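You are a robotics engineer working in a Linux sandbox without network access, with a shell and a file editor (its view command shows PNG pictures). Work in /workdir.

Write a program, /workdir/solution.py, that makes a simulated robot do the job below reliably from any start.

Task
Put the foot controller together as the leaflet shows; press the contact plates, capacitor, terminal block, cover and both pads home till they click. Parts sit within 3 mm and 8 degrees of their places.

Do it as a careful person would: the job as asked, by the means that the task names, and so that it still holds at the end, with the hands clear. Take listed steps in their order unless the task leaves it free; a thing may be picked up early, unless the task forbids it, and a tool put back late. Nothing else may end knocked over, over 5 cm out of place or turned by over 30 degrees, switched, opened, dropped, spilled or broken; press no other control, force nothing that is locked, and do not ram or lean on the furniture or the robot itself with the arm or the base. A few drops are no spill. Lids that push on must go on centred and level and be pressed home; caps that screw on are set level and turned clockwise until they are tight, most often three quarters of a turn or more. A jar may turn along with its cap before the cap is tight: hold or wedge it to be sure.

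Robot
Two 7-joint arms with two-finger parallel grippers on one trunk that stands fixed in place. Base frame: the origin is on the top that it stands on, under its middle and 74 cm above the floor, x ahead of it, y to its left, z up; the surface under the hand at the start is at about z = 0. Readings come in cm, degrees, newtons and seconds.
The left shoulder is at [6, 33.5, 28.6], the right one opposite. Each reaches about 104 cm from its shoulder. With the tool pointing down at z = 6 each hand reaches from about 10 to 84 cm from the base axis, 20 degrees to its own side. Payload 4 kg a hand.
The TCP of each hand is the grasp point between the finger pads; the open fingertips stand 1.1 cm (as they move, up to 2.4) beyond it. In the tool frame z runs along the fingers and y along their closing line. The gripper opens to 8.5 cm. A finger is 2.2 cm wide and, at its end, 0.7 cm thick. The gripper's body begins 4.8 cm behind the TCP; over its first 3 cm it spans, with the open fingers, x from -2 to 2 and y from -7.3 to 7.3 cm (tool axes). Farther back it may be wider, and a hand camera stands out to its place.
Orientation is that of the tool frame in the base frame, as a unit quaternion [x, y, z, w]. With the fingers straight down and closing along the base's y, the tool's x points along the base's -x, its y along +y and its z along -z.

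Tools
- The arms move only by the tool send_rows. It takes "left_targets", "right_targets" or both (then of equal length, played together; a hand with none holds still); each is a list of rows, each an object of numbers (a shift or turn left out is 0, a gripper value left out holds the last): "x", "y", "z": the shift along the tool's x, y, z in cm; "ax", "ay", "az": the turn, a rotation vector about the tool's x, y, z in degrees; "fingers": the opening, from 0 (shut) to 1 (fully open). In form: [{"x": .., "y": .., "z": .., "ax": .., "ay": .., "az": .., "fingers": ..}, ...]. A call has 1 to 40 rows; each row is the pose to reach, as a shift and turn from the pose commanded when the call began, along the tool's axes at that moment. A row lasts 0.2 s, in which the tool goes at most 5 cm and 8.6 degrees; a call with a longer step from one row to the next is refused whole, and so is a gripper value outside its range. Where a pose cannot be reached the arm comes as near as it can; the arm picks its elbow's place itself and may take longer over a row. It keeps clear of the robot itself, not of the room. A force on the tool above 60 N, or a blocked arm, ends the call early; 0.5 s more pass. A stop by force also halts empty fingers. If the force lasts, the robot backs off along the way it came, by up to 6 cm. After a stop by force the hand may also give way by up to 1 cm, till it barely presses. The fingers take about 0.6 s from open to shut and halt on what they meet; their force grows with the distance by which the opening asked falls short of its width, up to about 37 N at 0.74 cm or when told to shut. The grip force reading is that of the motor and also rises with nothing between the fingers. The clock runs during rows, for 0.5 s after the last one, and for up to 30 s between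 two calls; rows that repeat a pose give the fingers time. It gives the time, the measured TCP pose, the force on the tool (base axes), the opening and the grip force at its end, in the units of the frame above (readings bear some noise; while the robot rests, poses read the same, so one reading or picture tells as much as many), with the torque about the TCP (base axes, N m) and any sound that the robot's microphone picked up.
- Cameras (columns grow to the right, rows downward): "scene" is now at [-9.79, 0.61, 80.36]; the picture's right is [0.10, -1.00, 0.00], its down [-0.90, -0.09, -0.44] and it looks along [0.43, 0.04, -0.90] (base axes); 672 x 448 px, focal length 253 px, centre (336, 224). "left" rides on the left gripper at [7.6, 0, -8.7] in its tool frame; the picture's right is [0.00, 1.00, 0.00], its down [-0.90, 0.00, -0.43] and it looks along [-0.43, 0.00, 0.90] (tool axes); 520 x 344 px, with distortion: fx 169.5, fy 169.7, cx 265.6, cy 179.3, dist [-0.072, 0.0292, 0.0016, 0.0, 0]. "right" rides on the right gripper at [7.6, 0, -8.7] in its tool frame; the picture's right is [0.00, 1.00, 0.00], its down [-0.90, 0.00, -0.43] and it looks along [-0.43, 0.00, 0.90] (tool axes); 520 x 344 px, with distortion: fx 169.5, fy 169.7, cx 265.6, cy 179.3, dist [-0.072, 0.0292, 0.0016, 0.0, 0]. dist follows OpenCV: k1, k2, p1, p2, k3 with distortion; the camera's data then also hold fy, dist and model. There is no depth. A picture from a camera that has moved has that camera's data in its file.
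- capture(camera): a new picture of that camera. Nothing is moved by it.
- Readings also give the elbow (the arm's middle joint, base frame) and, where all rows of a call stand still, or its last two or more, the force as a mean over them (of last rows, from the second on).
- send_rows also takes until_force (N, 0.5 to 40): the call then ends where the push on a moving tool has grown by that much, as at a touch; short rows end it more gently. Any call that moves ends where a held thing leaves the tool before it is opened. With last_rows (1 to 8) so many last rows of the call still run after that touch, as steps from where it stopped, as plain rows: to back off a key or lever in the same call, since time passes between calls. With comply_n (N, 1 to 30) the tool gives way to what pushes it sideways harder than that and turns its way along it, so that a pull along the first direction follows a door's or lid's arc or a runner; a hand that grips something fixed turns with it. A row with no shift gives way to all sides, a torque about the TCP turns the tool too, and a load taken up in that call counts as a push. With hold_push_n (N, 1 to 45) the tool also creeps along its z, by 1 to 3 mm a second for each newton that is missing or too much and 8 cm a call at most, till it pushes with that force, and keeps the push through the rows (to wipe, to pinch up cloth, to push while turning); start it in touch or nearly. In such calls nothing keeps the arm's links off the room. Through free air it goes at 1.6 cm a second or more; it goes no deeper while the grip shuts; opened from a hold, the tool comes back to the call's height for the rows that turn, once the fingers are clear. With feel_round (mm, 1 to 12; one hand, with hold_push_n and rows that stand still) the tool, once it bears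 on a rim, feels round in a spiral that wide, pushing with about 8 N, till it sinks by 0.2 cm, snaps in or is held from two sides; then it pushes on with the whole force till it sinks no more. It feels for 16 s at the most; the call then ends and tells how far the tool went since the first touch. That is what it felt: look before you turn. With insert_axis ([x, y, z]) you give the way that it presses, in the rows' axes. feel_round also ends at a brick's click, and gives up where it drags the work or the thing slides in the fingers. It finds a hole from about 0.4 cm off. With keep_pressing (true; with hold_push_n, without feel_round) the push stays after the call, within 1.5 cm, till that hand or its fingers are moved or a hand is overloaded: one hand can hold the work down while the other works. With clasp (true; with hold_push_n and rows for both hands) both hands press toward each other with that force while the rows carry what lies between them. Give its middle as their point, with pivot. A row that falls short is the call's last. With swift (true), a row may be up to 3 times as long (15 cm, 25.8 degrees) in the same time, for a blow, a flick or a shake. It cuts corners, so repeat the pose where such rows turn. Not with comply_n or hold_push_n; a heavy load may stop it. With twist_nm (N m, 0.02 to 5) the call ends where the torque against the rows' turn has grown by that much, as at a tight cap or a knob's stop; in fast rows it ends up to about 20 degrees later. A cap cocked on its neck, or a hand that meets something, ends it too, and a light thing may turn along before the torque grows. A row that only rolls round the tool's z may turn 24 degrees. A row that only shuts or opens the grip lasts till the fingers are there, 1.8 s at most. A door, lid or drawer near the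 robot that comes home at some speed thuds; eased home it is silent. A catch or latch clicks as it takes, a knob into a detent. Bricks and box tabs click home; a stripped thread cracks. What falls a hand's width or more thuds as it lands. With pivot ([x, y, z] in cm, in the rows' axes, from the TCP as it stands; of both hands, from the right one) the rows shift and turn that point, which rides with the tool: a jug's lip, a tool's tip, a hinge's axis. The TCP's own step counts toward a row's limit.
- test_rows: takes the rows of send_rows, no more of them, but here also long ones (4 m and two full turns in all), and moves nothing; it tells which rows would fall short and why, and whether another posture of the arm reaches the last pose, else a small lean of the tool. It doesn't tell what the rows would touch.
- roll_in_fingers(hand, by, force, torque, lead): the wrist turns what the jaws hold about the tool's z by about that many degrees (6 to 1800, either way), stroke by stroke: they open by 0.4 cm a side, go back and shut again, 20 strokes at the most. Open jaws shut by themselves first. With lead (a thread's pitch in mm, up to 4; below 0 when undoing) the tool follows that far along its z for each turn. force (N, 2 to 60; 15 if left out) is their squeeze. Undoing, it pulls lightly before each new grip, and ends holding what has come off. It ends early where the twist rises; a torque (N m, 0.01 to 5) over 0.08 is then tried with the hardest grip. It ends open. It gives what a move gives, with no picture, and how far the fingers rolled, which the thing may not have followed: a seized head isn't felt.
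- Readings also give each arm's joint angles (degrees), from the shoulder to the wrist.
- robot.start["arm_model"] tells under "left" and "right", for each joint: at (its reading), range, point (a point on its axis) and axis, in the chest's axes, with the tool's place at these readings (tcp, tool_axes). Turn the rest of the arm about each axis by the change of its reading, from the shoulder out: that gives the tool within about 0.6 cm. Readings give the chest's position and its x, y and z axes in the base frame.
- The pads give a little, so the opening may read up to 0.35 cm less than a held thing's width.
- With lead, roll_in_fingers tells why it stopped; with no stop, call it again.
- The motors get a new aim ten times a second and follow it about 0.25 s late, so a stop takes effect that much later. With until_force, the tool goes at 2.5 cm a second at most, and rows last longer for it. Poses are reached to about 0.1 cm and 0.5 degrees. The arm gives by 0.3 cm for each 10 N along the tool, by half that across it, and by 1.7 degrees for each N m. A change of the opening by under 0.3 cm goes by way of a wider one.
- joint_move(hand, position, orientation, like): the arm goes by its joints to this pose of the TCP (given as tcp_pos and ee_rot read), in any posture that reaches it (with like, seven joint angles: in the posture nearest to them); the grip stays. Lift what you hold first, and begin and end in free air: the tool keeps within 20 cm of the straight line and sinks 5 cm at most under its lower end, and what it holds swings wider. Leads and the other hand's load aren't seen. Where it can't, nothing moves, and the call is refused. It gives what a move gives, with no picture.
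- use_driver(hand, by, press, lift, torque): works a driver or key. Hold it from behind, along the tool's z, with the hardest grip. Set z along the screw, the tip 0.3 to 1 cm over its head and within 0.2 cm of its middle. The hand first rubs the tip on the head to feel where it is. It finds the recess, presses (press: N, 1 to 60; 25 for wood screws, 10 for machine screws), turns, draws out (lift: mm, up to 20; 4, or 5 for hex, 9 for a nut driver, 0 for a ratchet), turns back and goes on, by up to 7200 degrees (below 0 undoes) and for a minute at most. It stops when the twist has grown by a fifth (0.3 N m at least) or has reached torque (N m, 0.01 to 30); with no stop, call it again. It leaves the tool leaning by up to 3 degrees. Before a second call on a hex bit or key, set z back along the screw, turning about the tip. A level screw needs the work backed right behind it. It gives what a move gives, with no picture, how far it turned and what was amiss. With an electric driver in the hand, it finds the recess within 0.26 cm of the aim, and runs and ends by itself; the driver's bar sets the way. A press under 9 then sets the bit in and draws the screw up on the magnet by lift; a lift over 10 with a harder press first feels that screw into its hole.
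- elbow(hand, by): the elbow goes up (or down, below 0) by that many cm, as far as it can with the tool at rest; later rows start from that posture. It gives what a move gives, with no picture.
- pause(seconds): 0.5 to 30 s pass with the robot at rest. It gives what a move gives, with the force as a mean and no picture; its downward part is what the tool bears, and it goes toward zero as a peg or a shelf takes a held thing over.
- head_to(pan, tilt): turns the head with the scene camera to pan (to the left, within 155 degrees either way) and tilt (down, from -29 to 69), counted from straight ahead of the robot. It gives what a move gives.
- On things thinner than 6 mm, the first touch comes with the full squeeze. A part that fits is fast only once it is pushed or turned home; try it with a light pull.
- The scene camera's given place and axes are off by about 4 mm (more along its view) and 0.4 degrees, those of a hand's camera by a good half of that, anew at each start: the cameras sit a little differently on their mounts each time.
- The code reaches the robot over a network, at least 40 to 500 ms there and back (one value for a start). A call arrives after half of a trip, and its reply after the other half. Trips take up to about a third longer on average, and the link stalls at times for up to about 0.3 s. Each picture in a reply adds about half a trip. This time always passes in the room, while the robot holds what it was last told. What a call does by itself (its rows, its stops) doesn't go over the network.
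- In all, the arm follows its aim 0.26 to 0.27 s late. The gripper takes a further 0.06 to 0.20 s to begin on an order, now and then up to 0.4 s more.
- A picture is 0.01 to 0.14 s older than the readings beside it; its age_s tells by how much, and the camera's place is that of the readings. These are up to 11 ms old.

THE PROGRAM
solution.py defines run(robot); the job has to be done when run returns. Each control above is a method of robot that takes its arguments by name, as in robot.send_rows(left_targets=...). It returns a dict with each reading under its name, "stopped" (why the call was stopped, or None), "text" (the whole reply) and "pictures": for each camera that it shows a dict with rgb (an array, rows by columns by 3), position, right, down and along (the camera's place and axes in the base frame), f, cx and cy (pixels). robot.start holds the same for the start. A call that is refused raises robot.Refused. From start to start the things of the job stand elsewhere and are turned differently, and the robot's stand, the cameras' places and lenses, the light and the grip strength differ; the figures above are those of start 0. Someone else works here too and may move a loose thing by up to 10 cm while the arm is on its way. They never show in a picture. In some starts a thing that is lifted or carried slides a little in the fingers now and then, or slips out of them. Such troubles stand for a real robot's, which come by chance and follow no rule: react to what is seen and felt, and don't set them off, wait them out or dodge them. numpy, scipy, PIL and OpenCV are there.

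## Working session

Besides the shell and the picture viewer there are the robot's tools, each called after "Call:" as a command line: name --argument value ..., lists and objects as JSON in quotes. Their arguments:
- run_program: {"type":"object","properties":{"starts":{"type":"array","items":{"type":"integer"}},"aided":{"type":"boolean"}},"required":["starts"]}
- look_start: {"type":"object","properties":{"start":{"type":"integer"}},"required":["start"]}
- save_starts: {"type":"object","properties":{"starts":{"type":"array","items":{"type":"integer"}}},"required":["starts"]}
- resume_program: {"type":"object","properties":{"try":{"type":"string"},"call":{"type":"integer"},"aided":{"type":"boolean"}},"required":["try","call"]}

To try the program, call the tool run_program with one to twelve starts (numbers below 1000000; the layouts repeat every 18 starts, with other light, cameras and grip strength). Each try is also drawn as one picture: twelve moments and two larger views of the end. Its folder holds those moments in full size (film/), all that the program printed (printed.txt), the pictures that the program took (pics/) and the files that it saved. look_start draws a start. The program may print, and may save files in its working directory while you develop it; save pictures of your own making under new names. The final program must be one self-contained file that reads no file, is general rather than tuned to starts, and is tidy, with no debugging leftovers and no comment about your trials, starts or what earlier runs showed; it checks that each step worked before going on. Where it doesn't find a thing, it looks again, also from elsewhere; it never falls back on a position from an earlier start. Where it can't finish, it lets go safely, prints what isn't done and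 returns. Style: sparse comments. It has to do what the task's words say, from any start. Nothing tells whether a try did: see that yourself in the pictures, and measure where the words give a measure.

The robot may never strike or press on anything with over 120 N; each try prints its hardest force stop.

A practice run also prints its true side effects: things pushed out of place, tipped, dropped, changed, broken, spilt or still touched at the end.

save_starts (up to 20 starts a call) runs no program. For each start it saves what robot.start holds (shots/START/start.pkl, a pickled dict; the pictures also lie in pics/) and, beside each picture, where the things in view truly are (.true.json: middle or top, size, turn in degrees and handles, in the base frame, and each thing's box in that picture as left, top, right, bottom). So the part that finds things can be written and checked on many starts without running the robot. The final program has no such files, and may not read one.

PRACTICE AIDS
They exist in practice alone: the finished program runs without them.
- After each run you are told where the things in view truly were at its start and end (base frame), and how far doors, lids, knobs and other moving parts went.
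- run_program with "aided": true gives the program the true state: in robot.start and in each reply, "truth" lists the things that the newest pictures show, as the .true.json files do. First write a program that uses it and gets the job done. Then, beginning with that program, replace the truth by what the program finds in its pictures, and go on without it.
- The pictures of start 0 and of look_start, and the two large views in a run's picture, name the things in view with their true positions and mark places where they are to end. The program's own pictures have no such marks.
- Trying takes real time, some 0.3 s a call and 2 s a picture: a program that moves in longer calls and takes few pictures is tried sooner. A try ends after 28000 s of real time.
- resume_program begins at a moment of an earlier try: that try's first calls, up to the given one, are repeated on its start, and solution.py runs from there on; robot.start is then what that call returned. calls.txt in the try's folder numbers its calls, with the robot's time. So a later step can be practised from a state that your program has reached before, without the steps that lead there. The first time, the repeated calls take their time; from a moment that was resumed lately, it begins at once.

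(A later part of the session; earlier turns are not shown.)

Call:
run_program --starts '[400,401,402,403,404,405,406,407,408,409,410,411]'

```text
start 400: the program ran to its end; ended at 569 s after 310 calls; force stops 0; side effects: none; picture: runs/035_start400/film.png
truly, at the start (base frame, cm): porcelain block middle [44.9, 47.6, 1.3], turned -151.0 degrees; carbon rod middle [75.6, 52.4, 1.4], turned -135.0 degrees; carbon rod middle [79.1, 48.9, 1.4], turned -135.0 degrees; porcelain plate middle [63.3, 54.4, 0.4], turned -134.0 degrees; return spring middle [63.1, 27.0, 1.1], turned 54.0 degrees; plunger middle [48.9, -1.5, 1.7], turned -130.0 degrees; contact plate middle [59.4, 63.2, 1.1], turned 110.0 degrees; contact plate middle [54.7, 19.6, 1.1], turned 32.0 degrees; capacitor middle [66.1, 34.3, 1.0], turned 108.0 degrees; terminal block middle [50.4, 7.5, 0.9], turned 117.0 degrees; controller cover middle [39.5, 27.2, 2.0], turned 129.0 degrees; toe pad middle [43.8, 4.9, 0.6], turned -50.0 degrees; heel pad middle [72.9, 39.2, 0.6], turned -51.0 degrees; armature middle [36.6, 1.4, 6.7], turned -135.0 degrees; stud sleeve middle [31.5, -3.7, 4.5], turned -135.0 degrees; oil ring middle [33.2, 9.3, 0.4], turned -135.0 degrees
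truly, at the end (base frame, cm): controller cover middle [55.5, 39.3, 3.1], turned -135.0 degrees; toe pad middle [52.1, 36.0, 4.7], turned -22.0 degrees; heel pad middle [56.5, 40.4, 4.9], turned 45.0 degrees; stud sleeve middle [31.5, -3.7, 4.5], turned -135.0 degrees; stud sleeve middle [27.4, -7.8, 4.5], turned -135.0 degrees; motor leaflet middle [31.7, -31.0, 13.3], turned -135.0 degrees; armature middle [36.6, 1.4, 6.7], turned -135.0 degrees; bronze bush middle [24.0, 0.1, 0.9], turned -135.0 degrees; bronze bush middle [20.1, -3.8, 0.9], turned -135.0 degrees; oil ring middle [28.4, 4.5, 0.4], turned -135.0 degrees; studded end bell middle [16.9, 6.4, 6.0], turned -135.0 degrees; field ring middle [25.7, 14.6, 2.6], turned -135.0 degrees; thrust collar middle [19.4, -12.3, 0.4], turned -135.0 degrees; oil ring middle [33.2, 9.3, 0.4], turned -135.0 degrees
The foot controller is assembled.

start 401: the program ran to its end; ended at 653 s after 354 calls; force stops 0; side effects: none; picture: runs/035_start401/film.png
truly, at the start (base frame, cm): porcelain block middle [60.8, 27.5, 1.3], turned 172.0 degrees; carbon rod middle [75.6, 52.4, 1.4], turned -135.0 degrees; carbon rod middle [79.1, 48.9, 1.4], turned -135.0 degrees; porcelain plate middle [87.5, 47.8, 0.4], turned -89.0 degrees; return spring middle [44.5, 26.5, 1.1], turned -156.0 degrees; plunger middle [45.4, 4.6, 1.7], turned 145.0 degrees; contact plate middle [59.1, 57.4, 1.1], turned 39.0 degrees; contact plate middle [77.9, 40.5, 1.1], turned -97.0 degrees; capacitor middle [70.5, 40.8, 1.0], turned -70.0 degrees; terminal block middle [45.9, 19.8, 0.9], turned 148.0 degrees; controller cover middle [34.5, 36.5, 2.0], turned -58.0 degrees; toe pad middle [37.7, 17.8, 0.6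], turned -154.0 degrees; heel pad middle [51.3, 24.6, 0.6], turned -175.0 degrees; armature middle [36.6, 1.4, 6.7], turned -135.0 degrees; stud sleeve middle [31.5, -3.7, 4.5], turned -135.0 degrees; stud sleeve middle [27.4, -7.8, 4.5], turned -135.0 degrees
truly, at the end (base frame, cm): controller cover middle [55.4, 39.3, 3.1], turned -135.0 degrees; toe pad middle [52.0, 35.8, 4.7], turned -160.0 degrees; heel pad middle [56.5, 40.3, 4.9], turned -135.0 degrees; stud sleeve middle [31.5, -3.7, 4.5], turned -135.0 degrees; stud sleeve middle [27.4, -7.8, 4.5], turned -135.0 degrees; armature middle [36.6, 1.4, 6.7], turned -135.0 degrees; motor leaflet middle [31.7, -31.0, 13.3], turned -135.0 degrees; bronze bush middle [24.0, 0.1, 0.9], turned -135.0 degrees; bronze bush middle [20.1, -3.8, 0.9], turned -135.0 degrees; oil ring middle [28.4, 4.5, 0.4], turned -135.0 degrees; studded end bell middle [16.9, 6.4, 6.0], turned -135.0 degrees; field ring middle [25.7, 14.6, 2.6], turned -135.0 degrees; oil ring middle [33.2, 9.3, 0.4], turned -135.0 degrees
The carbon rod: it slipped out.
The foot controller is assembled.

start 402: the program ran to its end; ended at 666 s after 391 calls; force stops 0; side effects: none; picture: runs/035_start402/film.png
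truly, at the start (base frame, cm): porcelain block middle [4.8, 18.9, 1.3], turned -93.0 degrees; carbon rod middle [31.4, 35.5, 1.4], turned -90.0 degrees; carbon rod middle [36.4, 35.5, 1.4], turned -90.0 degrees; porcelain plate middle [47.5, 34.5, 0.4], turned -111.0 degrees; return spring middle [41.1, 9.4, 1.1], turned -121.0 degrees; plunger middle [14.2, 5.5, 1.7], turned 98.0 degrees; contact plate middle [42.5, 28.6, 1.1], turned 1.0 degrees; contact plate middle [39.7, 20.7, 1.1], turned 53.0 degrees; capacitor middle [14.1, 20.6, 1.0], turned 99.0 degrees; terminal block middle [23.1, -4.6, 0.9], turned -11.0 degrees; controller cover middle [19.2, -11.9, 2.0], turned -178.0 degrees; toe pad middle [34.8, -2.5, 0.6], turned 152.0 degrees; heel pad middle [33.6, -9.2, 0.6], turned 175.0 degrees; controller leaflet middle [59.9, 6.0, 13.3], turned -95.0 degrees; controller base middle [26.4, 12.0, 1.3], turned -90.0 degrees; armature middle [39.9, -28.1, 6.7], turned -90.0 degrees
truly, at the end (base frame, cm): porcelain block middle [26.4, 15.1, 2.0], turned -90.0 degrees; porcelain plate middle [26.4, 15.0, 2.9], turned 90.0 degrees; plunger middle [26.4, 7.1, 3.2], turned 120.0 degrees; contact plate middle [26.4, 11.7, 2.4], turned -90.0 degrees; contact plate middle [26.4, 18.5, 2.4], turned 90.0 degrees; capacitor middle [29.2, 7.1, 1.7], turned 90.0 degrees; terminal block middle [23.4, 7.1, 1.6], turned -90.0 degrees; controller cover middle [26.3, 11.9, 3.1], turned -90.0 degrees; toe pad middle [26.4, 7.1, 4.7], turned 168.0 degrees; heel pad middle [26.3, 13.4, 4.9], turned -90.0 degrees; top end bell middle [24.9, -70.0, 2.5], turned -90.0 degrees; folded blue t-shirt middle [23.6, 53.5, 3.1], turned -89.0 degrees; red sock middle [27.1, 76.2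, 0.7], its own corners (two of the hem, then the upper outer ends) [[13.7, 88.8, 1.5], [22.5, 69.3, 0.3], [44.6, 67.9, 0.8], [44.5, 75.4, 1.3]], the middle of its top edge [25.3, 78.5, 0.5], 100% lying open; red sock middle [27.1, 76.3, 0.2], its own corners (two of the hem, then the upper outer ends) [[13.6, 89.1, 0.5], [22.5, 69.3, 0.1], [44.7, 67.9, 0.2], [44.6, 75.6, 0.2]], the middle of its top edge [25.2, 78.6, 0.1], 100% lying open; folded blue t-shirt middle [23.9, 53.9, 1.0], turned -91.0 degrees; bronze bush middle [31.9, -43.5, 0.9], turned -90.0 degrees
The foot controller is assembled.

start 403: the program ran to its end; ended at 466 s after 306 calls; force stops 0; side effects: none; picture: runs/035_start403/film.png
truly, at the start (base frame, cm): porcelain block middle [50.1, 66.8, 1.3], turned -101.0 degrees; carbon rod middle [75.6, 52.4, 1.4], turned -135.0 degrees; carbon rod middle [79.1, 48.9, 1.4], turned -135.0 degrees; porcelain plate middle [42.2, 44.0, 0.4], turned -78.0 degrees; return spring middle [41.1, 16.0, 1.1], turned 80.0 degrees; plunger middle [49.9, 19.6, 1.7], turned 27.0 degrees; contact plate middle [52.8, 56.5, 1.1], turned 180.0 degrees; contact plate middle [58.8, 29.7, 1.1], turned 78.0 degrees; capacitor middle [47.8, 12.0, 1.0], turned -175.0 degrees; terminal block middle [49.2, 1.6, 0.9], turned 12.0 degrees; controller cover middle [40.4, 31.4, 2.0], turned -42.0 degrees; toe pad middle [44.0, 8.2, 0.6], turned 53.0 degrees; heel pad middle [70.5, 34.4, 0.6], turned 79.0 degrees; armature middle [36.6, 1.4, 6.7], turned -135.0 degrees; stud sleeve middle [31.5, -3.7, 4.5], turned -135.0 degrees; oil ring middle [33.2, 9.3, 0.4], turned -135.0 degrees
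truly, at the end (base frame, cm): controller cover middle [55.4, 39.3, 3.1], turned -135.0 degrees; toe pad middle [51.9, 36.0, 4.7], turned 80.0 degrees; heel pad middle [56.5, 40.4, 4.9], turned 45.0 degrees; stud sleeve middle [31.5, -3.7, 4.5], turned -135.0 degrees; stud sleeve middle [27.4, -7.8, 4.5], turned -135.0 degrees; armature middle [36.6, 1.4, 6.7], turned -135.0 degrees; motor leaflet middle [31.7, -31.0, 13.3], turned -135.0 degrees; bronze bush middle [24.0, 0.1, 0.9], turned -135.0 degrees; bronze bush middle [20.1, -3.8, 0.9], turned -135.0 degrees; oil ring middle [28.4, 4.5, 0.4], turned -135.0 degrees; studded end bell middle [16.9, 6.4, 6.0], turned -135.0 degrees; field ring middle [25.7, 14.6, 2.6], turned -135.0 degrees; thrust collar middle [19.4, -12.3, 0.4], turned -135.0 degrees; oil ring middle [33.2, 9.3, 0.4], turned -135.0 degrees
The foot controller is assembled.

start 404: the program ran to its end; ended at 731 s after 416 calls; force stops 0; side effects: none; picture: runs/035_start404/film.png
truly, at the start (base frame, cm): porcelain block middle [24.9, 31.4, 1.3], turned 35.0 degrees; carbon rod middle [31.4, 40.5, 1.4], turned -90.0 degrees; carbon rod middle [36.4, 40.5, 1.4], turned -90.0 degrees; porcelain plate middle [44.0, 44.8, 0.4], turned -90.0 degrees; return spring middle [11.2, 24.4, 1.1], turned 26.0 degrees; plunger middle [33.8, -13.0, 1.7], turned -108.0 degrees; contact plate middle [17.0, 10.6, 1.1], turned 97.0 degrees; contact plate middle [34.6, 32.6, 1.1], turned 20.0 degrees; capacitor middle [25.4, 39.1, 1.0], turned -101.0 degrees; terminal block middle [41.1, 0.7, 0.9], turned -143.0 degrees; controller cover middle [18.8, -4.5, 2.0], turned 103.0 degrees; toe pad middle [42.4, 6.4, 0.6],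 turned 34.0 degrees; heel pad middle [49.5, -13.5, 0.6], turned 124.0 degrees; armature middle [39.9, -23.1, 6.7], turned -90.0 degrees; controller base middle [26.4, 17.0, 1.3], turned -90.0 degrees; controller leaflet middle [60.7, 15.3, 13.3], turned -88.0 degrees
truly, at the end (base frame, cm): plunger middle [26.3, 12.1, 3.2], turned -36.0 degrees; controller cover middle [26.3, 16.9, 3.1], turned -90.0 degrees; toe pad middle [26.3, 12.1, 4.7], turned 90.0 degrees; heel pad middle [26.3, 18.4, 4.9], turned 90.0 degrees; top end bell middle [24.9, -65.0, 2.5], turned -90.0 degrees; folded blue t-shirt middle [23.6, 58.5, 3.1], turned -89.0 degrees; folded blue t-shirt middle [23.9, 58.9, 1.0], turned -91.0 degrees; red sock middle [27.1, 81.2, 0.7], its own corners (two of the hem, then the upper outer ends) [[13.7, 93.8, 1.5], [22.5, 74.3, 0.3], [44.6, 72.9, 0.8], [44.5, 80.4, 1.3]], the middle of its top edge [25.3, 83.5, 0.5], 100% lying open; red sock middle [27.1, 81.3, 0.2], its own corners (two of the hem, then the upper outer ends) [[13.6, 94.1, 0.5], [22.5, 74.3, 0.1], [44.7, 72.9, 0.2], [44.6, 80.6, 0.2]], the middle of its top edge [25.2, 83.6, 0.1], 100% lying open; new gear middle [24.4, -89.5, 0.8], turned -90.0 degrees; scrap tray middle [37.4, -88.5, 1.1], turned -88.0 degrees; thrust collar middle [37.4, -45.0, 0.4], turned -90.0 degrees
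The contact plate: a catch does not hold.
The foot controller is assembled.

start 405: the program ran to its end; ended at 574 s after 341 calls; force stops 0; side effects: none; picture: runs/035_start405/film.png
truly, at the start (base frame, cm): porcelain block middle [15.4, 13.0, 1.3], turned -87.0 degrees; carbon rod middle [31.4, 35.5, 1.4], turned -90.0 degrees; carbon rod middle [36.4, 35.5, 1.4], turned -90.0 degrees; porcelain plate middle [36.3, 22.9, 0.4], turned 134.0 degrees; return spring middle [19.7, 37.5, 1.1], turned 104.0 degrees; plunger middle [35.8, 4.3, 1.7], turned -26.0 degrees; contact plate middle [16.3, 20.4, 1.1], turned -100.0 degrees; contact plate middle [23.9, 27.2, 1.1], turned 24.0 degrees; capacitor middle [45.3, -12.4, 1.0], turned 72.0 degrees; terminal block middle [18.1, 3.9, 0.9], turned -104.0 degrees; controller cover middle [18.4, -11.3, 2.0], turned 45.0 degrees; toe pad middle [39.0, 11.6, 0.6], turned -104.0 degrees; heel pad middle [40.0, -19.2, 0.6], turned -106.0 degrees; controller leaflet middle [59.6, 2.7, 13.3], turned -92.0 degrees; armature middle [39.9, -28.1, 6.7], turned -90.0 degrees; oil ring middle [31.9, -24.9, 0.4], turned -90.0 degrees
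truly, at the end (base frame, cm): porcelain block middle [26.3, 15.2, 2.0], turned -90.0 degrees; porcelain plate middle [26.3, 15.2, 2.9], turned 90.0 degrees; plunger middle [26.3, 7.2, 3.2], turned -3.0 degrees; contact plate middle [26.4, 18.6, 2.4], turned 90.0 degrees; controller cover middle [26.4, 12.0, 3.1], turned -90.0 degrees; toe pad middle [26.3, 7.2, 4.7], turned -115.0 degrees; heel pad middle [26.4, 13.5, 4.9], turned -90.0 degrees; top end bell middle [24.9, -70.0, 2.5], turned -90.0 degrees; folded blue t-shirt middle [23.6, 53.5, 3.1], turned -89.0 degrees; red sock middle [27.1, 76.2, 0.7], its own corners (two of the hem, then the upper outer ends) [[13.7, 88.8, 1.5], [22.5, 69.3, 0.3], [44.6, 67.9, 0.8], [44.5, 75.4, 1.3]], the middle of its top edge [25.3, 78.5, 0.5], 100% lying open; red sock middle [27.1, 76.3, 0.2], its own corners (two of the hem, then the upper outer ends) [[13.6, 89.1, 0.5], [22.5, 69.3, 0.1], [44.7, 67.9, 0.2], [44.6, 75.6, 0.2]], the middle of its top edge [25.2, 78.6, 0.1], 100% lying open; folded blue t-shirt middle [23.9, 53.9, 1.0], turned -91.0 degrees; thrust collar middle [37.4, -50.0, 0.4], turned -90.0 degrees; bronze bush middle [31.9, -43.5, 0.9], turned -90.0 degrees; stud sleeve middle [39.9, -41.1, 4.5], turned -90.0 degrees; new gear middle [24.4, -94.5, 0.8], turned -90.0 degrees
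The foot controller is assembled.

start 406: the program ran to its end; ended at 618 s after 352 calls; force stops 0; side effects: none; picture: runs/035_start406/film.png
truly, at the start (base frame, cm): porcelain block middle [10.6, 20.9, 1.3], turned 138.0 degrees; carbon rod middle [31.4, 35.5, 1.4], turned -90.0 degrees; carbon rod middle [36.4, 35.5, 1.4], turned -90.0 degrees; porcelain plate middle [10.3, 9.7, 0.4], turned -62.0 degrees; return spring middle [13.5, 29.2, 1.1], turned 83.0 degrees; plunger middle [38.4, 7.4, 1.7], turned -156.0 degrees; contact plate middle [44.6, 34.8, 1.1], turned -3.0 degrees; contact plate middle [24.5, 27.4, 1.1], turned 34.0 degrees; capacitor middle [41.6, 23.0, 1.0], turned -118.0 degrees; terminal block middle [17.1, 12.0, 0.9], turned 164.0 degrees; controller cover middle [21.9, -8.3, 2.0], turned 166.0 degrees; toe pad middle [35.3, -5.5, 0.6], turned 56.0 degrees; heel pad middle [41.4, -14.4, 0.6], turned 32.0 degrees; controller base middle [26.4, 12.0, 1.3], turned -90.0 degrees; controller leaflet middle [59.0, 14.5, 13.3], turned -93.0 degrees; red sock middle [27.1, 76.2, 0.7], its own corners (two of the hem, then the upper outer ends) [[13.8, 88.8, 1.5], [22.6, 69.3, 0.3], [44.6, 67.9, 0.8], [44.6, 75.4, 1.3]], the middle of its top edge [25.3, 78.4, 0.5], 100% lying open
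truly, at the end (base frame, cm): porcelain block middle [26.4, 15.2, 2.0], turned -90.0 degrees; carbon rod middle [27.7, 15.2, 1.9], turned 90.0 degrees; plunger middle [26.4, 7.3, 3.2], turned -116.0 degrees; contact plate middle [26.4, 11.8, 2.4], turned -90.0 degrees; capacitor middle [29.3, 7.2, 1.7], turned 90.0 degrees; controller cover middle [26.4, 12.0, 3.1], turned -90.0 degrees; toe pad middle [26.4, 7.3, 4.7], turned 34.0 degrees; heel pad middle [26.4, 13.5, 4.9], turned 90.0 degrees; top end bell middle [24.9, -70.0, 2.5], turned -90.0 degrees; folded blue t-shirt middle [23.6, 53.5, 3.1], turned -89.0 degrees; red sock middle [27.1, 76.2, 0.7], its own corners (two of the hem, then the upper outer ends) [[13.8, 88.8, 1.5], [22.6, 69.3, 0.3], [44.6, 67.9, 0.8], [44.6, 75.4, 1.3]], the middle of its top edge [25.3, 78.4, 0.5], 100% lying open; red sock middle [27.1, 76.3, 0.2], its own corners (two of the hem, then the upper outer ends) [[13.6, 89.1, 0.5], [22.5, 69.3, 0.1], [44.7, 67.9, 0.2], [44.6, 75.6, 0.2]], the middle of its top edge [25.3, 78.6, 0.1], 100% lying open; folded blue t-shirt middle [23.9, 53.9, 1.0], turned -91.0 degrees; thrust collar middle [37.4, -50.0, 0.4], turned -90.0 degrees; bronze bush middle [31.9, -43.5, 0.9], turned -90.0 degrees; stud sleeve middle [39.9, -41.1, 4.5], turned -90.0 degrees
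The foot controller is assembled.

start 407: the program ran to its end; ended at 554 s after 355 calls; force stops 0; side effects: none; picture: runs/035_start407/film.png
truly, at the start (base frame, cm): porcelain block middle [53.2, 61.9, 1.3], turned 135.0 degrees; carbon rod middle [75.3, 51.9, 1.4], turned -136.0 degrees; carbon rod middle [79.1, 48.9, 1.4], turned -135.0 degrees; porcelain plate middle [45.9, 47.5, 0.4], turned 72.0 degrees; return spring middle [65.8, 49.7, 1.1], turned 105.0 degrees; plunger middle [62.5, 26.2, 1.7], turned -152.0 degrees; contact plate middle [61.0, 68.1, 1.1], turned 138.0 degrees; contact plate middle [68.4, 37.0, 1.1], turned 82.0 degrees; capacitor middle [59.6, 51.3, 1.0], turned -142.0 degrees; terminal block middle [91.3, 40.0, 0.9], turned -10.0 degrees; controller cover middle [39.6, 29.0, 2.0], turned -26.0 degrees; toe pad middle [29.3, 22.6, 0.6], turned 77.0 degrees; heel pad middle [50.5, 17.0, 0.6], turned 5.0 degrees; armature middle [36.6, 1.4, 6.7], turned -135.0 degrees; stud sleeve middle [31.5, -3.7, 4.5], turned -135.0 degrees; stud sleeve middle [27.4, -7.8, 4.5], turned -135.0 degrees
truly, at the end (base frame, cm): controller cover middle [55.4, 39.3, 3.1], turned -135.0 degrees; toe pad middle [52.2, 35.9, 4.7], turned 105.0 degrees; heel pad middle [56.5, 40.3, 4.9], turned 45.0 degrees; stud sleeve middle [31.5, -3.7, 4.5], turned -135.0 degrees; stud sleeve middle [27.4, -7.8, 4.5], turned -135.0 degrees; motor leaflet middle [31.7, -31.0, 13.3], turned -135.0 degrees; armature middle [36.6, 1.4, 6.7], turned -135.0 degrees; bronze bush middle [24.0, 0.1, 0.9], turned -135.0 degrees; bronze bush middle [20.1, -3.8, 0.9], turned -135.0 degrees; oil ring middle [28.4, 4.5, 0.4], turned -135.0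 degrees; studded end bell middle [16.9, 6.4, 6.0], turned -135.0 degrees; field ring middle [25.7, 14.6, 2.6], turned -135.0 degrees; thrust collar middle [19.4, -12.3, 0.4], turned -135.0 degrees; oil ring middle [33.2, 9.3, 0.4], turned -135.0 degrees
The porcelain plate: it slipped out.
The foot controller is assembled.

start 408: the program ran to its end; ended at 637 s after 334 calls; force stops 0; side effects: none; picture: runs/035_start408/film.png
truly, at the start (base frame, cm): porcelain block middle [23.9, 33.6, 1.3], turned -48.0 degrees; carbon rod middle [31.4, 40.5, 1.4], turned -90.0 degrees; carbon rod middle [36.4, 40.5, 1.4], turned -90.0 degrees; porcelain plate middle [39.2, 23.7, 0.4], turned -173.0 degrees; return spring middle [15.3, 3.8, 1.1], turned -98.0 degrees; plunger middle [36.7, -6.7, 1.7], turned -80.0 degrees; contact plate middle [41.4, 32.3, 1.1], turned 120.0 degrees; contact plate middle [48.3, 16.4, 1.1], turned -117.0 degrees; capacitor middle [9.7, 21.6, 1.0], turned 111.0 degrees; terminal block middle [25.6, 2.6, 0.9], turned -16.0 degrees; controller cover middle [16.9, -7.8, 2.0], turned 13.0 degrees; toe pad middle [41.5, 7.3, 0.6], turned -59.0 degrees; heel pad middle [44.7, -13.9, 0.6], turned -17.0 degrees; folded blue t-shirt middle [23.6, 58.5, 3.1], turned -89.0 degrees; controller base middle [26.4, 17.0, 1.3], turned -90.0 degrees; folded blue t-shirt middle [23.9, 58.9, 1.0], turned -91.0 degrees
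truly, at the end (base frame, cm): porcelain block middle [26.5, 20.2, 2.0], turned 90.0 degrees; carbon rod middle [27.7, 20.0, 1.9], turned -90.0 degrees; carbon rod middle [25.1, 20.1, 1.9], turned -90.0 degrees; porcelain plate middle [26.4, 20.1, 2.9], turned -90.0 degrees; contact plate middle [26.5, 23.6, 2.4], turned 90.0 degrees; capacitor middle [29.3, 12.2, 1.7], turned -90.0 degrees; controller cover middle [26.4, 17.0, 3.1], turned -90.0 degrees; toe pad middle [26.4, 12.1, 4.7], turned -84.0 degrees; heel pad middle [26.4, 18.5, 4.9], turned 90.0 degrees; top end bell middle [24.9, -65.0, 2.5], turned -90.0 degrees; folded blue t-shirt middle [23.6, 58.5, 3.1], turned -89.0 degrees; folded blue t-shirt middle [23.9, 58.9, 1.0], turned -91.0 degrees; red sock middle [27.1, 81.2, 0.7], its own corners (two of the hem, then the upper outer ends) [[13.7, 93.8, 1.5], [22.5, 74.3, 0.3], [44.6, 72.9, 0.8], [44.5, 80.4, 1.3]], the middle of its top edge [25.3, 83.5, 0.5], 100% lying open; red sock middle [27.1, 81.3, 0.2], its own corners (two of the hem, then the upper outer ends) [[13.6, 94.1, 0.5], [22.5, 74.3, 0.1], [44.7, 72.9, 0.2], [44.6, 80.6, 0.2]], the middle of its top edge [25.2, 83.6, 0.1], 100% lying open; new gear middle [24.4, -89.5, 0.8], turned -90.0 degrees; scrap tray middle [37.4, -88.5, 1.1], turned -88.0 degrees
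The foot controller is assembled.

start 409: the program ran to its end; ended at 578 s after 357 calls; force stops 0; side effects: none; picture: runs/035_start409/film.png
truly, at the start (base frame, cm): porcelain block middle [38.7, 22.7, 1.3], turned -163.0 degrees; carbon rod middle [31.4, 35.5, 1.4], turned -90.0 degrees; carbon rod middle [36.4, 35.5, 1.4], turned -90.0 degrees; porcelain plate middle [4.7, 15.6, 0.4], turned 128.0 degrees; return spring middle [47.2, 26.7, 1.1], turned 56.0 degrees; plunger middle [15.5, 0.1, 1.7], turned 44.0 degrees; contact plate middle [42.3, 30.3, 1.1], turned -74.0 degrees; contact plate middle [39.8, 15.7, 1.1], turned 94.0 degrees; capacitor middle [18.2, 19.2, 1.0], turned -134.0 degrees; terminal block middle [46.6, 34.4, 0.9], turned -166.0 degrees; controller cover middle [27.6, -12.0, 2.0], turned 112.0 degrees; toe pad middle [48.4, -9.3, 0.6], turned 153.0 degrees; heel pad middle [42.2, 2.6, 0.6], turned 11.0 degrees; folded blue t-shirt middle [23.6, 53.5, 3.1], turned -89.0 degrees; folded blue t-shirt middle [23.9, 53.9, 1.0], turned -91.0 degrees; controller leaflet middle [60.1, 16.1, 13.3], turned -90.0 degrees
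truly, at the end (base frame, cm): plunger middle [26.4, 7.2, 3.2], turned 64.0 degrees; controller cover middle [26.4, 12.0, 3.1], turned -90.0 degrees; toe pad middle [26.4, 7.2, 4.7], turned 164.0 degrees; heel pad middle [26.4, 13.5, 4.9], turned 90.0 degrees; top end bell middle [24.9, -70.0, 2.5], turned -90.0 degrees; folded blue t-shirt middle [23.6, 53.5, 3.1], turned -89.0 degrees; red sock middle [27.1, 76.2, 0.7], its own corners (two of the hem, then the upper outer ends) [[13.8, 88.8, 1.5], [22.6, 69.3, 0.3], [44.6, 67.9, 0.8], [44.6, 75.4, 1.3]], the middle of its top edge [25.3, 78.4, 0.5], 100% lying open; red sock middle [27.1, 76.3, 0.2], its own corners (two of the hem, then the upper outer ends) [[13.6, 89.1, 0.5], [22.5, 69.3, 0.1], [44.7, 67.9, 0.2], [44.6, 75.6, 0.2]], the middle of its top edge [25.3, 78.6, 0.1], 100% lying open; folded blue t-shirt middle [23.9, 53.9, 1.0], turned -91.0 degrees; thrust collar middle [37.4, -50.0, 0.4], turned -90.0 degrees; bronze bush middle [31.9, -43.5, 0.9], turned -90.0 degrees; stud sleeve middle [39.9, -41.1, 4.5], turned -90.0 degrees; new gear middle [24.4, -94.5, 0.8], turned -90.0 degrees; motor leaflet middle [59.3, -54.5, 13.3], turned -90.0 degrees; scrap tray middle [37.4, -93.5, 1.1], turned -88.0 degrees; studded end bell middle [22.4, -38.5, 6.0], turned -90.0 degrees
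The foot controller is assembled.

start 410: the program ran to its end; ended at 914 s after 520 calls; force stops 0; side effects: none; picture: runs/035_start410/film.png
truly, at the start (base frame, cm): porcelain block middle [8.8, 9.4, 1.3], turned 64.0 degrees; carbon rod middle [26.4, 35.5, 1.4], turned -90.0 degrees; carbon rod middle [31.4, 35.5, 1.4], turned -90.0 degrees; porcelain plate middle [9.0, 22.1, 0.4], turned -28.0 degrees; return spring middle [15.4, 23.2, 1.1], turned -34.0 degrees; plunger middle [39.4, 23.9, 1.7], turned 19.0 degrees; contact plate middle [37.0, 2.7, 1.1], turned 108.0 degrees; contact plate middle [34.4, 29.0, 1.1], turned -170.0 degrees; capacitor middle [26.3, 26.3, 1.0], turned 97.0 degrees; terminal block middle [39.5, -6.8, 0.9], turned -102.0 degrees; controller cover middle [20.6, -9.6, 2.0], turned -141.0 degrees; toe pad middle [35.0, -16.0, 0.6], turned 148.0 degrees; heel pad middle [38.6, 11.6, 0.6], turned 155.0 degrees; controller leaflet middle [54.6, 9.4, 13.3], turned -93.0 degrees; armature middle [34.9, -28.1, 6.7], turned -90.0 degrees; oil ring middle [26.9, -24.9, 0.4], turned -90.0 degrees
truly, at the end (base frame, cm): porcelain block middle [21.3, 15.1, 2.0], turned 90.0 degrees; carbon rod middle [20.0, 15.1, 1.9], turned 90.0 degrees; carbon rod middle [22.6, 15.0, 1.9], turned 90.0 degrees; porcelain plate middle [21.3, 15.1, 2.9], turned 90.0 degrees; return spring middle [21.4, 7.1, 1.8], turned -6.0 degrees; plunger middle [21.4, 7.1, 3.2], turned 15.0 degrees; contact plate middle [21.3, 11.7, 2.4], turned 90.0 degrees; contact plate middle [21.3, 18.5, 2.4], turned 89.0 degrees; capacitor middle [24.2, 7.1, 1.7], turned 91.0 degrees; terminal block middle [18.4, 7.1, 1.6], turned 90.0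 degrees; controller cover middle [21.3, 11.9, 3.1], turned -90.0 degrees; toe pad middle [21.4, 7.1, 4.7], turned -156.0 degrees; heel pad middle [21.3, 13.4, 4.9], turned -90.0 degrees; top end bell middle [19.9, -70.0, 2.5], turned -90.0 degrees; red sock middle [22.1, 76.2, 0.7], its own corners (two of the hem, then the upper outer ends) [[8.7, 88.8, 1.5], [17.5, 69.3, 0.3], [39.6, 67.9, 0.8], [39.5, 75.4, 1.3]], the middle of its top edge [20.3, 78.4, 0.5], 100% lying open; red sock middle [22.1, 76.3, 0.2], its own corners (two of the hem, then the upper outer ends) [[8.6, 89.1, 0.5], [17.5, 69.3, 0.1], [39.7, 67.9, 0.2], [39.6, 75.6, 0.2]], the middle of its top edge [20.2, 78.6, 0.1], 100% lying open
The cover: it slipped out.
The toe pad: it slipped out.
The toe pad: it does not go in.
The foot controller is assembled.

start 411: the program ran to its end; ended at 803 s after 446 calls; force stops 0; side effects: none; picture: runs/035_start411/film.png
truly, at the start (base frame, cm): porcelain block middle [23.0, 35.4, 1.3], turned -79.0 degrees; carbon rod middle [31.4, 35.5, 1.4], turned -90.0 degrees; carbon rod middle [36.4, 35.5, 1.4], turned -90.0 degrees; porcelain plate middle [43.1, 7.9, 0.4], turned -174.0 degrees; return spring middle [17.1, 28.9, 1.1], turned -79.0 degrees; plunger middle [32.1, -14.9, 1.7], turned 66.0 degrees; contact plate middle [11.7, 7.8, 1.1], turned -124.0 degrees; contact plate middle [17.7, 33.8, 1.1], turned 4.0 degrees; capacitor middle [43.0, 27.9, 1.0], turned -122.0 degrees; terminal block middle [28.6, -8.2, 0.9], turned -6.0 degrees; controller cover middle [13.8, -12.9, 2.0], turned -14.0 degrees; toe pad middle [15.7, 2.4, 0.6], turned 161.0 degrees; heel pad middle [39.0, -19.4, 0.6], turned -99.0 degrees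; controller leaflet middle [59.8, 6.9, 13.3], turned -91.0 degrees; armature middle [39.9, -28.1, 6.7], turned -90.0 degrees; controller base middle [26.4, 12.0, 1.3], turned -90.0 degrees
truly, at the end (base frame, cm): porcelain block middle [26.4, 15.2, 2.0], turned -90.0 degrees; porcelain plate middle [26.4, 15.2, 2.9], turned -90.0 degrees; plunger middle [26.3, 7.2, 3.2], turned 93.0 degrees; contact plate middle [26.4, 18.6, 2.4], turned -90.0 degrees; contact plate middle [26.4, 11.8, 2.4], turned 90.0 degrees; capacitor middle [29.3, 7.2, 1.7], turned -89.0 degrees; terminal block middle [23.5, 7.2, 1.6], turned 90.0 degrees; controller cover middle [26.4, 12.0, 3.1], turned -90.0 degrees; toe pad middle [26.3, 7.2, 4.7], turned -121.0 degrees; heel pad middle [26.4, 13.5, 4.9], turned -90.0 degrees; top end bell middle [24.9, -70.0, 2.5], turned -90.0 degrees; folded blue t-shirt middle [23.6, 53.5, 3.1], turned -89.0 degrees; red sock middle [27.1, 76.2, 0.7], its own corners (two of the hem, then the upper outer ends) [[13.8, 88.8, 1.5], [22.6, 69.3, 0.3], [44.6, 67.9, 0.8], [44.6, 75.4, 1.3]], the middle of its top edge [25.3, 78.4, 0.5], 100% lying open; red sock middle [27.1, 76.3, 0.2], its own corners (two of the hem, then the upper outer ends) [[13.6, 89.1, 0.5], [22.5, 69.3, 0.1], [44.7, 67.9, 0.2], [44.6, 75.6, 0.2]], the middle of its top edge [25.3, 78.6, 0.1], 100% lying open; folded blue t-shirt middle [23.9, 53.9, 1.0], turned -91.0 degrees; bronze bush middle [31.9, -43.5, 0.9], turned -90.0 degrees
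The cover: it slipped out.
The foot controller is assembled.
```

```bash
cd /workdir && python3 dev/verify.py 035; cat runs/035_start404/printed.txt; ls runs/035_start404; head -5 runs/035_start404/calls.txt | cut -c1-200
```

```text
400 rod 0.12cm/0deg; rod 0.21cm/0deg; spring 0.08cm; plate 0.06cm/0deg; plunger 0.12cm
401 rod 0.15cm/0deg; rod 0.10cm/0deg; spring 0.07cm; plate 0.18cm/0deg; plunger 0.11cm
402 rod 0.03cm/0deg; rod 0.07cm/0deg; spring 0.15cm; plate 0.15cm/0deg; plunger 0.09cm
403 rod 0.06cm/0deg; rod 0.15cm/0deg; spring 0.03cm; plate 0.10cm/0deg; plunger 0.07cm
404 rod 0.20cm/2deg; rod 0.21cm/1deg; spring 0.11cm; plate 0.25cm/0deg; plunger 0.13cm
405 rod 0.10cm/1deg; rod 0.09cm/0deg; spring 0.13cm; plate 0.12cm/0deg; plunger 0.22cm
406 rod 0.04cm/0deg; rod 0.05cm/0deg; spring 0.11cm; plate 0.07cm/0deg; plunger 0.06cm
407 rod 0.08cm/0deg; rod 0.10cm/1deg; spring 0.13cm; plate 0.17cm/0deg; plunger 0.09cm
408 rod 0.13cm/1deg; rod 0.13cm/1deg; spring 0.03cm; plate 0.07cm/0deg; plunger 0.12cm
409 rod 0.08cm/0deg; rod 0.06cm/0deg; spring 0.06cm; plate 0.12cm/0deg; plunger 0.14cm
410 rod 0.09cm/0deg; rod 0.07cm/0deg; spring 0.09cm; plate 0.11cm/0deg; plunger 0.07cm
411 rod 0.13cm/0deg; rod 0.09cm/0deg; spring 0.10cm; plate 0.11cm/1deg; plunger 0.09cm
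The contact plate: a catch does not hold.
The foot controller is assembled.
calls.txt
film
film.png
pics
printed.txt
solution.py
1 1.9 s send_rows
2 3.7 s send_rows
3 10.2 s send_rows
4 10.4 s test_rows
5 14.0 s send_rows
```

View /workdir/tmp/a.png

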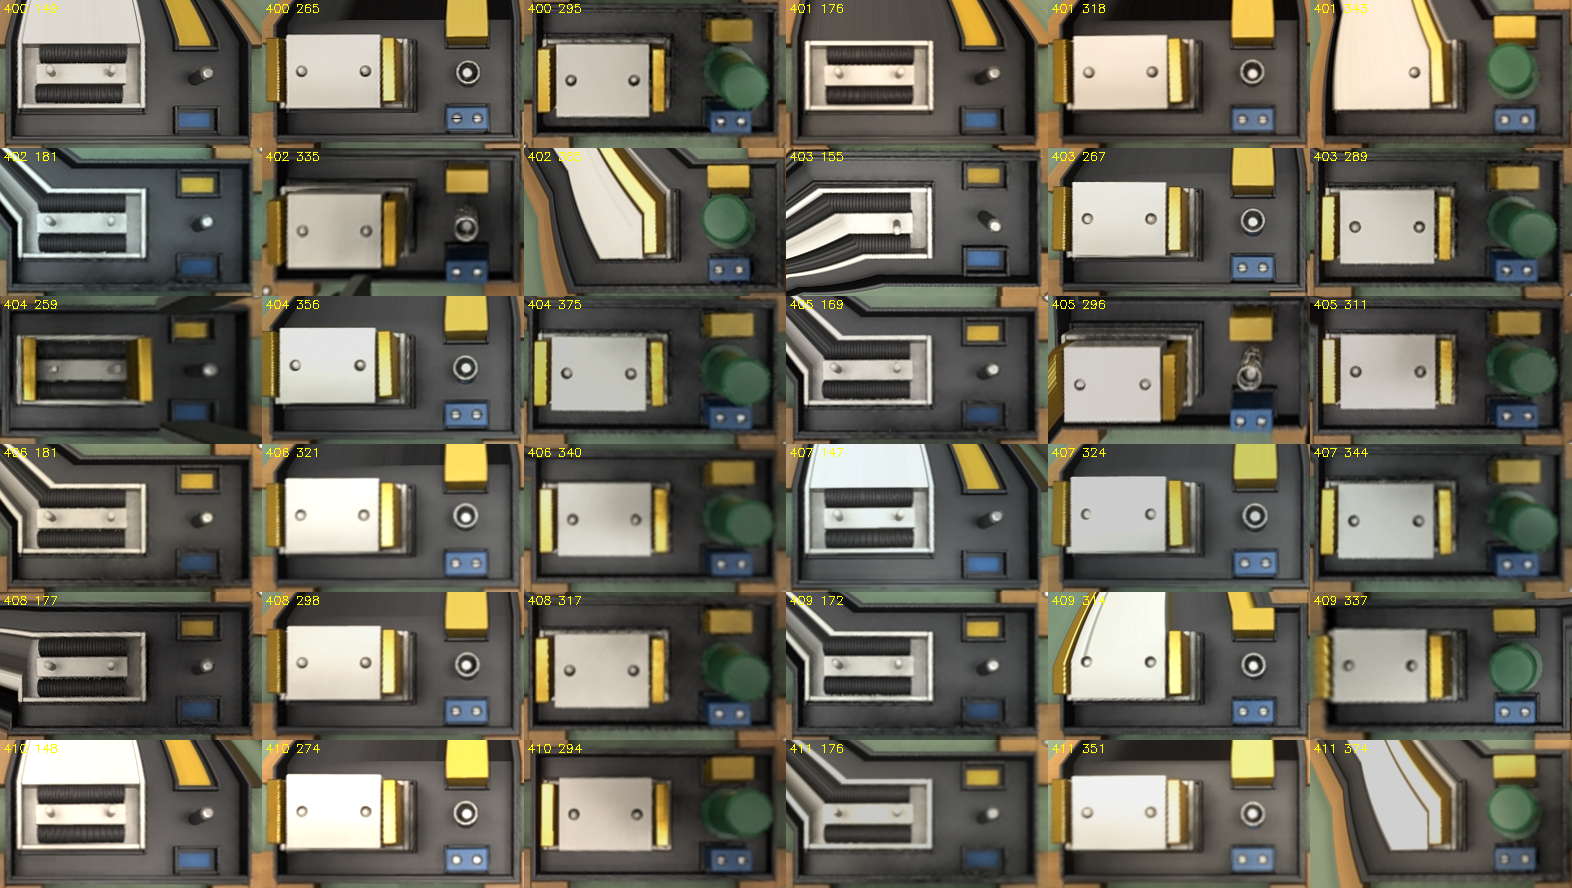

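View /workdir/runs/035_start404/film.png

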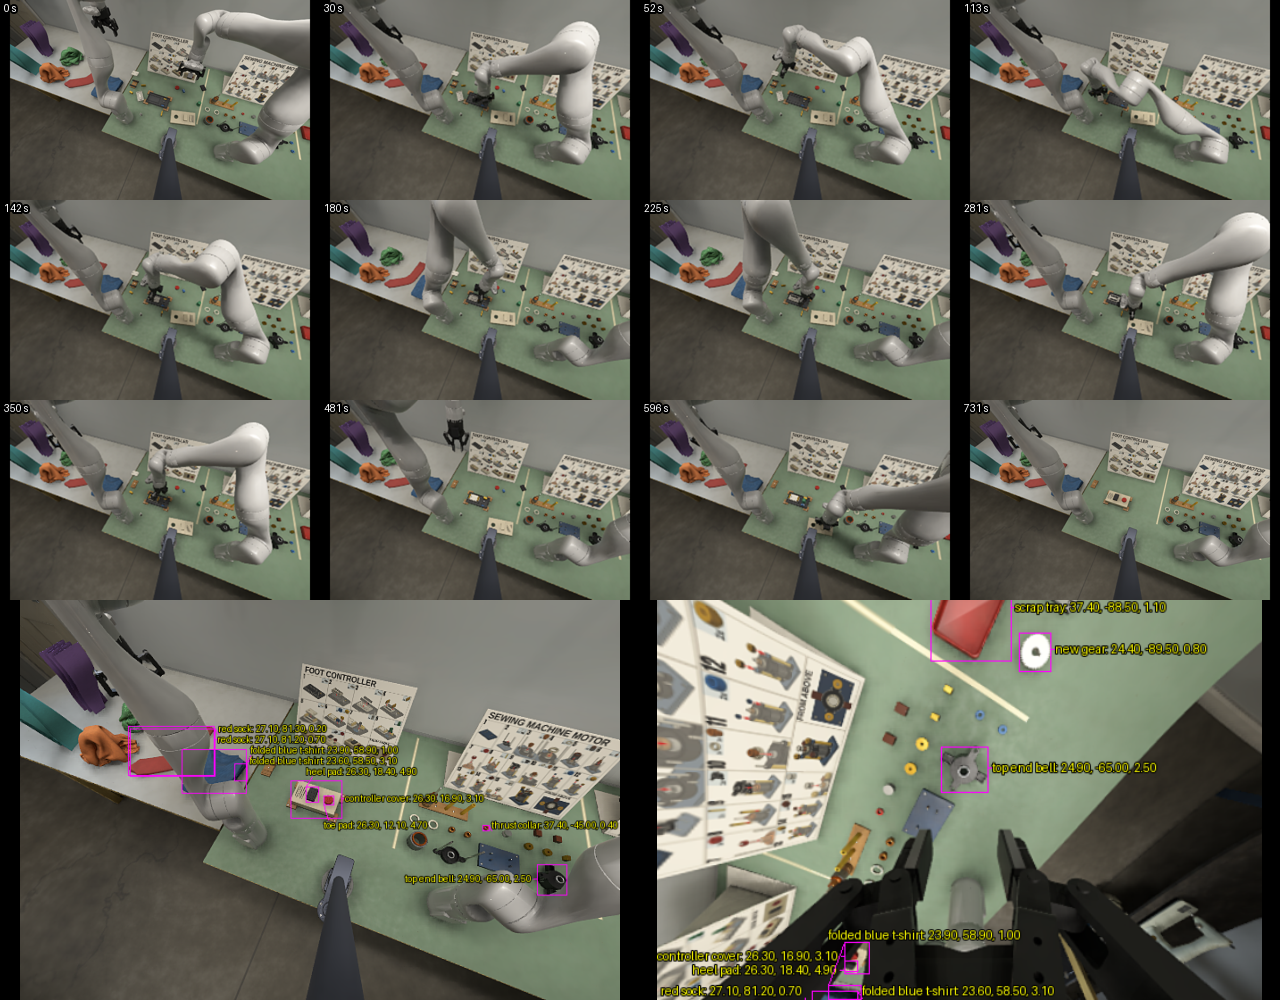

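```bash
cd /workdir && ls runs/035_start404/pics/*.png | xargs -n1 basename | tr '\n' ' '; echo; awk '{printf "%s:%s ", $1, $4}' runs/035_start404/calls.txt | sed 's/send_rows/S/g; s/test_rows/T/g; s/capture/CAP/g; s/pause/P/g' | cut -c1-3200; cat dev/off.py
```

```text
000_left.png 000_right.png 000_scene.png 011_right.png 016_right.png 021_right.png 026_right.png 032_right.png 037_right.png 042_right.png 046_right.png 051_right.png 055_right.png 060_right.png 061_scene.png 067_right.png 071_right.png 082_right.png 100_right.png 104_right.png 118_left.png 122_left.png 127_left.png 131_left.png 137_left.png 142_left.png 146_left.png 157_left.png 162_left.png 166_left.png 170_left.png 182_left.png 186_left.png 199_right.png 203_right.png 213_right.png 220_right.png 225_right.png 244_right.png 249_right.png 254_right.png 259_right.png 274_left.png 278_left.png 290_left.png 295_left.png 301_left.png 305_left.png 321_right.png 325_right.png 337_right.png 341_right.png 352_right.png 356_right.png 360_right.png 364_right.png 375_right.png 379_right.png 384_right.png 389_right.png 394_right.png 414_left.png 424_right.png 434_right.png 446_right.png 450_right.png 
1:S 2:S 3:S 4:T 5:S 6:S 7:elbow 8:P 9:CAP 10:T 11:S 12:P 13:CAP 14:T 15:S 16:P 17:CAP 18:T 19:S 20:P 21:CAP 22:T 23:S 24:elbow 25:P 26:CAP 27:T 28:S 29:P 30:CAP 31:T 32:S 33:P 34:CAP 35:T 36:S 37:P 38:CAP 39:T 40:S 41:P 42:CAP 43:T 44:S 45:P 46:CAP 47:T 48:S 49:P 50:CAP 51:CAP 52:T 53:S 54:S 55:P 56:CAP 57:T 58:S 59:P 60:CAP 61:S 62:S 63:S 64:S 65:S 66:S 67:S 68:P 69:CAP 70:S 71:S 72:S 73:S 74:S 75:S 76:S 77:S 78:S 79:S 80:S 81:T 82:S 83:P 84:CAP 85:T 86:S 87:P 88:CAP 89:S 90:S 91:elbow 92:S 93:elbow 94:T 95:S 96:S 97:S 98:P 99:CAP 100:T 101:S 102:P 103:CAP 104:T 105:S 106:P 107:CAP 108:T 109:S 110:P 111:CAP 112:T 113:S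 114:elbow 115:P 116:CAP 117:T 118:S 119:P 120:CAP 121:T 122:S 123:P 124:CAP 125:S 126:S 127:S 128:S 129:S 130:S 131:T 132:S 133:P 134:CAP 135:T 136:S 137:P 138:CAP 139:T 140:S 141:P 142:CAP 143:T 144:S 145:P 146:CAP 147:S 148:S 149:S 150:S 151:S 152:S 153:T 154:S 155:P 156:CAP 157:T 158:S 159:P 160:CAP 161:S 162:S 163:elbow 164:S 165:elbow 166:T 167:S 168:S 169:S 170:P 171:CAP 172:T 173:S 174:P 175:CAP 176:S 177:S 178:S 179:S 180:S 181:S 182:S 183:P 184:CAP 185:S 186:S 187:S 188:T 189:S 190:P 191:CAP 192:T 193:S 194:P 195:CAP 196:S 197:S 198:S 199:S 200:S 201:S 202:S 203:S 204:S 205:S 206:P 207:S 208:S 209:T 210:S 211:S 212:P 213:CAP 214:T 215:S 216:P 217:CAP 218:T 219:S 220:elbow 221:P 222:CAP 223:T 224:S 225:P 226:CAP 227:S 228:S 229:S 230:S 231:S 232:S 233:elbow 234:S 235:elbow 236:T 237:S 238:S 239:P 240:CAP 241:T 242:S 243:P 244:CAP 245:S 246:S 247:S 248:S 249:S 250:S 251:S 252:T 253:S 254:P 255:CAP 256:T 257:S 258:elbow 259:P 260:CAP 261:T 262:S 263:S 264:P 265:CAP 266:T 267:S 268:P 269:CAP 270:S 271:S 272:S 273:S 274:S 275:S 276:S 277:S 278:elbow 279:T 280:S 281:S 282:S 283:P 284:CAP 285:T 286:S 287:P 288:CAP 289:S 290:S 291:S 292:S 293:S 294:S 295:S 296:T 297:S 298:P 299:CAP 300:T 301:S 302:P 303:CAP 304:S 305:S 306:S 307:S 308:S 309:S 310:T 311:S 312:P 313:CAP 314:T 315:S 316:P 317:CAP 318:T 319:S 320:P 321:CAP 322:T 323:S 324:P 325:CAP 326:S 327:S 328:S 329:S 330:S 331:S 332:T 333:S 334:P 335:CAP 336:T 337:S 338:P 339:CAP 340:T 341:S 342:S 343:P 344:CAP 345:T 346:S 347:S 348:P 349:CAP 350:T 351:S 352:P 353:CAP 354:S 355:S 356:S 357:S 358:S 359:elbow 360:S 361:S 362:S 363:S 364:S 365:S 366:elbow 367:T 368:S 369:S 370:S 371:P 372:CAP 373:S 374:S 375:S 376:elbow 377:T 378:S 379:S 380:P 381:CAP 382:S 383:S 384:S 385:S 386:S 387:S 388:S 389:S 390:P 391:CAP 392:S 393:S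 394:S 395:S 396:S 397:S 398:S 399:T 400:S 401:P 402:CAP 403:T 404:S 405:P 406:CAP 407:S 408:S 409:S 410:S 411:S 412:S 413:S 414:S 415:S 416:elbow 
# offline helpers: exec(open('dev/off.py').read())
for f in ['a_geo','b_shape','c_parts','d_vision','e_arm','f_plan','g_job','tools']: exec(open(f'/workdir/dev/{f}.py').read())
import types,time,json
KINDS={'porcelain block':BLOCK,'carbon rod':ROD,'contact plate':CONTACT,'porcelain plate':PLATE,'terminal block':TERMINAL,'capacitor':CAPACITOR,'return spring':SPRING,'plunger':PLUNGER,'controller cover':COVER,'heel pad':HEEL,'toe pad':TOE}
def load(f,mount=None):
    D=pickle.load(open(f,'rb')); h=D.get('hand','right'); arm=None
    if h!='scene':
        L=D['last']; T=shift(*L[h+'_tcp_pos']); T[:3,:3]=Rotation.from_quat(L[h+'_ee_rot']).as_matrix()
        arm=types.SimpleNamespace(pose=T,opening=L[h+'_opening'],mount=D.get('mount',MOUNT) if mount is None else mount,hand=h)
    v=View(D['pic'],arm); v.D=D; v.name='/'.join(f.split('/')[-2:])[4:-4]; v.hand=h
    return v
def ov(v,items,size=300,pad=10):
    return overlay(v,[(k.shape,T) for k,T in items],size,pad)
TN={k.name:n for n,k in KINDS.items()}
def fakejob(n):
    S=pickle.load(open(f'/workdir/shots/{n%18}/start.pkl','rb'))
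    return Job(types.SimpleNamespace(start=S))
def survey_job(d):
    n=int(d.split('start')[1]); job=fakejob(n); fs=sorted(glob.glob(d+'/v0*_x_*.pkl')); D=pickle.load(open(fs[-1],'rb'))
    job.room.base,job.room.leaflet=D['base'],D['leaflet']
    mounts={}
    for f in sorted(glob.glob(d+'/v0[0-3]*.pkl')):
        E=pickle.load(open(f,'rb')); mounts[E['hand']]=E['mount']
    vs=[load(f,mounts[pickle.load(open(f,'rb'))['hand']]) for f in fs]
    return job,vs,[v for v in vs if v.name.endswith('x_survey')]
```

```bash
cd /workdir && python3 - <<'E'
import cv2,numpy as np,glob
names=['186_left','199_right','203_right','213_right','220_right','225_right','244_right','249_right','254_right','259_right','274_left','290_left']
ims=[]
for n in names:
    im=cv2.imread(f'runs/035_start404/pics/{n}.png'); im=cv2.resize(im,(390,258)); cv2.putText(im,n,(3,14),0,.5,(0,255,255),1); ims.append(im)
cv2.imwrite('tmp/b.png',np.vstack([np.hstack(ims[i:i+4]) for i in range(0,12,4)]))
E
sed -n 186,236p runs/035_start404/calls.txt | tr '\n' ';'
```

```text
186 305.7 s send_rows;187 307.0 s send_rows;188 307.4 s test_rows;189 310.2 s send_rows;190 311.4 s pause;191 311.5 s capture;192 312.3 s test_rows;193 313.6 s send_rows;194 314.7 s pause;195 314.8 s capture;196 317.1 s send_rows;197 318.1 s send_rows;198 320.8 s send_rows;199 323.2 s send_rows;200 326.2 s send_rows;201 327.4 s send_rows;202 328.7 s send_rows;203 329.8 s send_rows;204 333.6 s send_rows;205 334.7 s send_rows;206 336.3 s pause;207 337.6 s send_rows;208 338.9 s send_rows;209 339.2 s test_rows;210 342.1 s send_rows;211 344.8 s send_rows;212 345.9 s pause;213 346.0 s capture;214 346.4 s test_rows;215 350.4 s send_rows;216 351.6 s pause;217 351.7 s capture;218 352.1 s test_rows;219 355.8 s send_rows;220 357.5 s elbow;221 358.7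 s pause;222 358.8 s capture;223 389.0 s test_rows;224 392.6 s send_rows;225 393.8 s pause;226 393.9 s capture;227 396.1 s send_rows;228 397.9 s send_rows;229 398.9 s send_rows;230 400.2 s send_rows;231 404.4 s send_rows;232 408.5 s send_rows;233 409.6 s elbow;234 413.4 s send_rows;235 414.7 s elbow;236 414.9 s test_rows;
```

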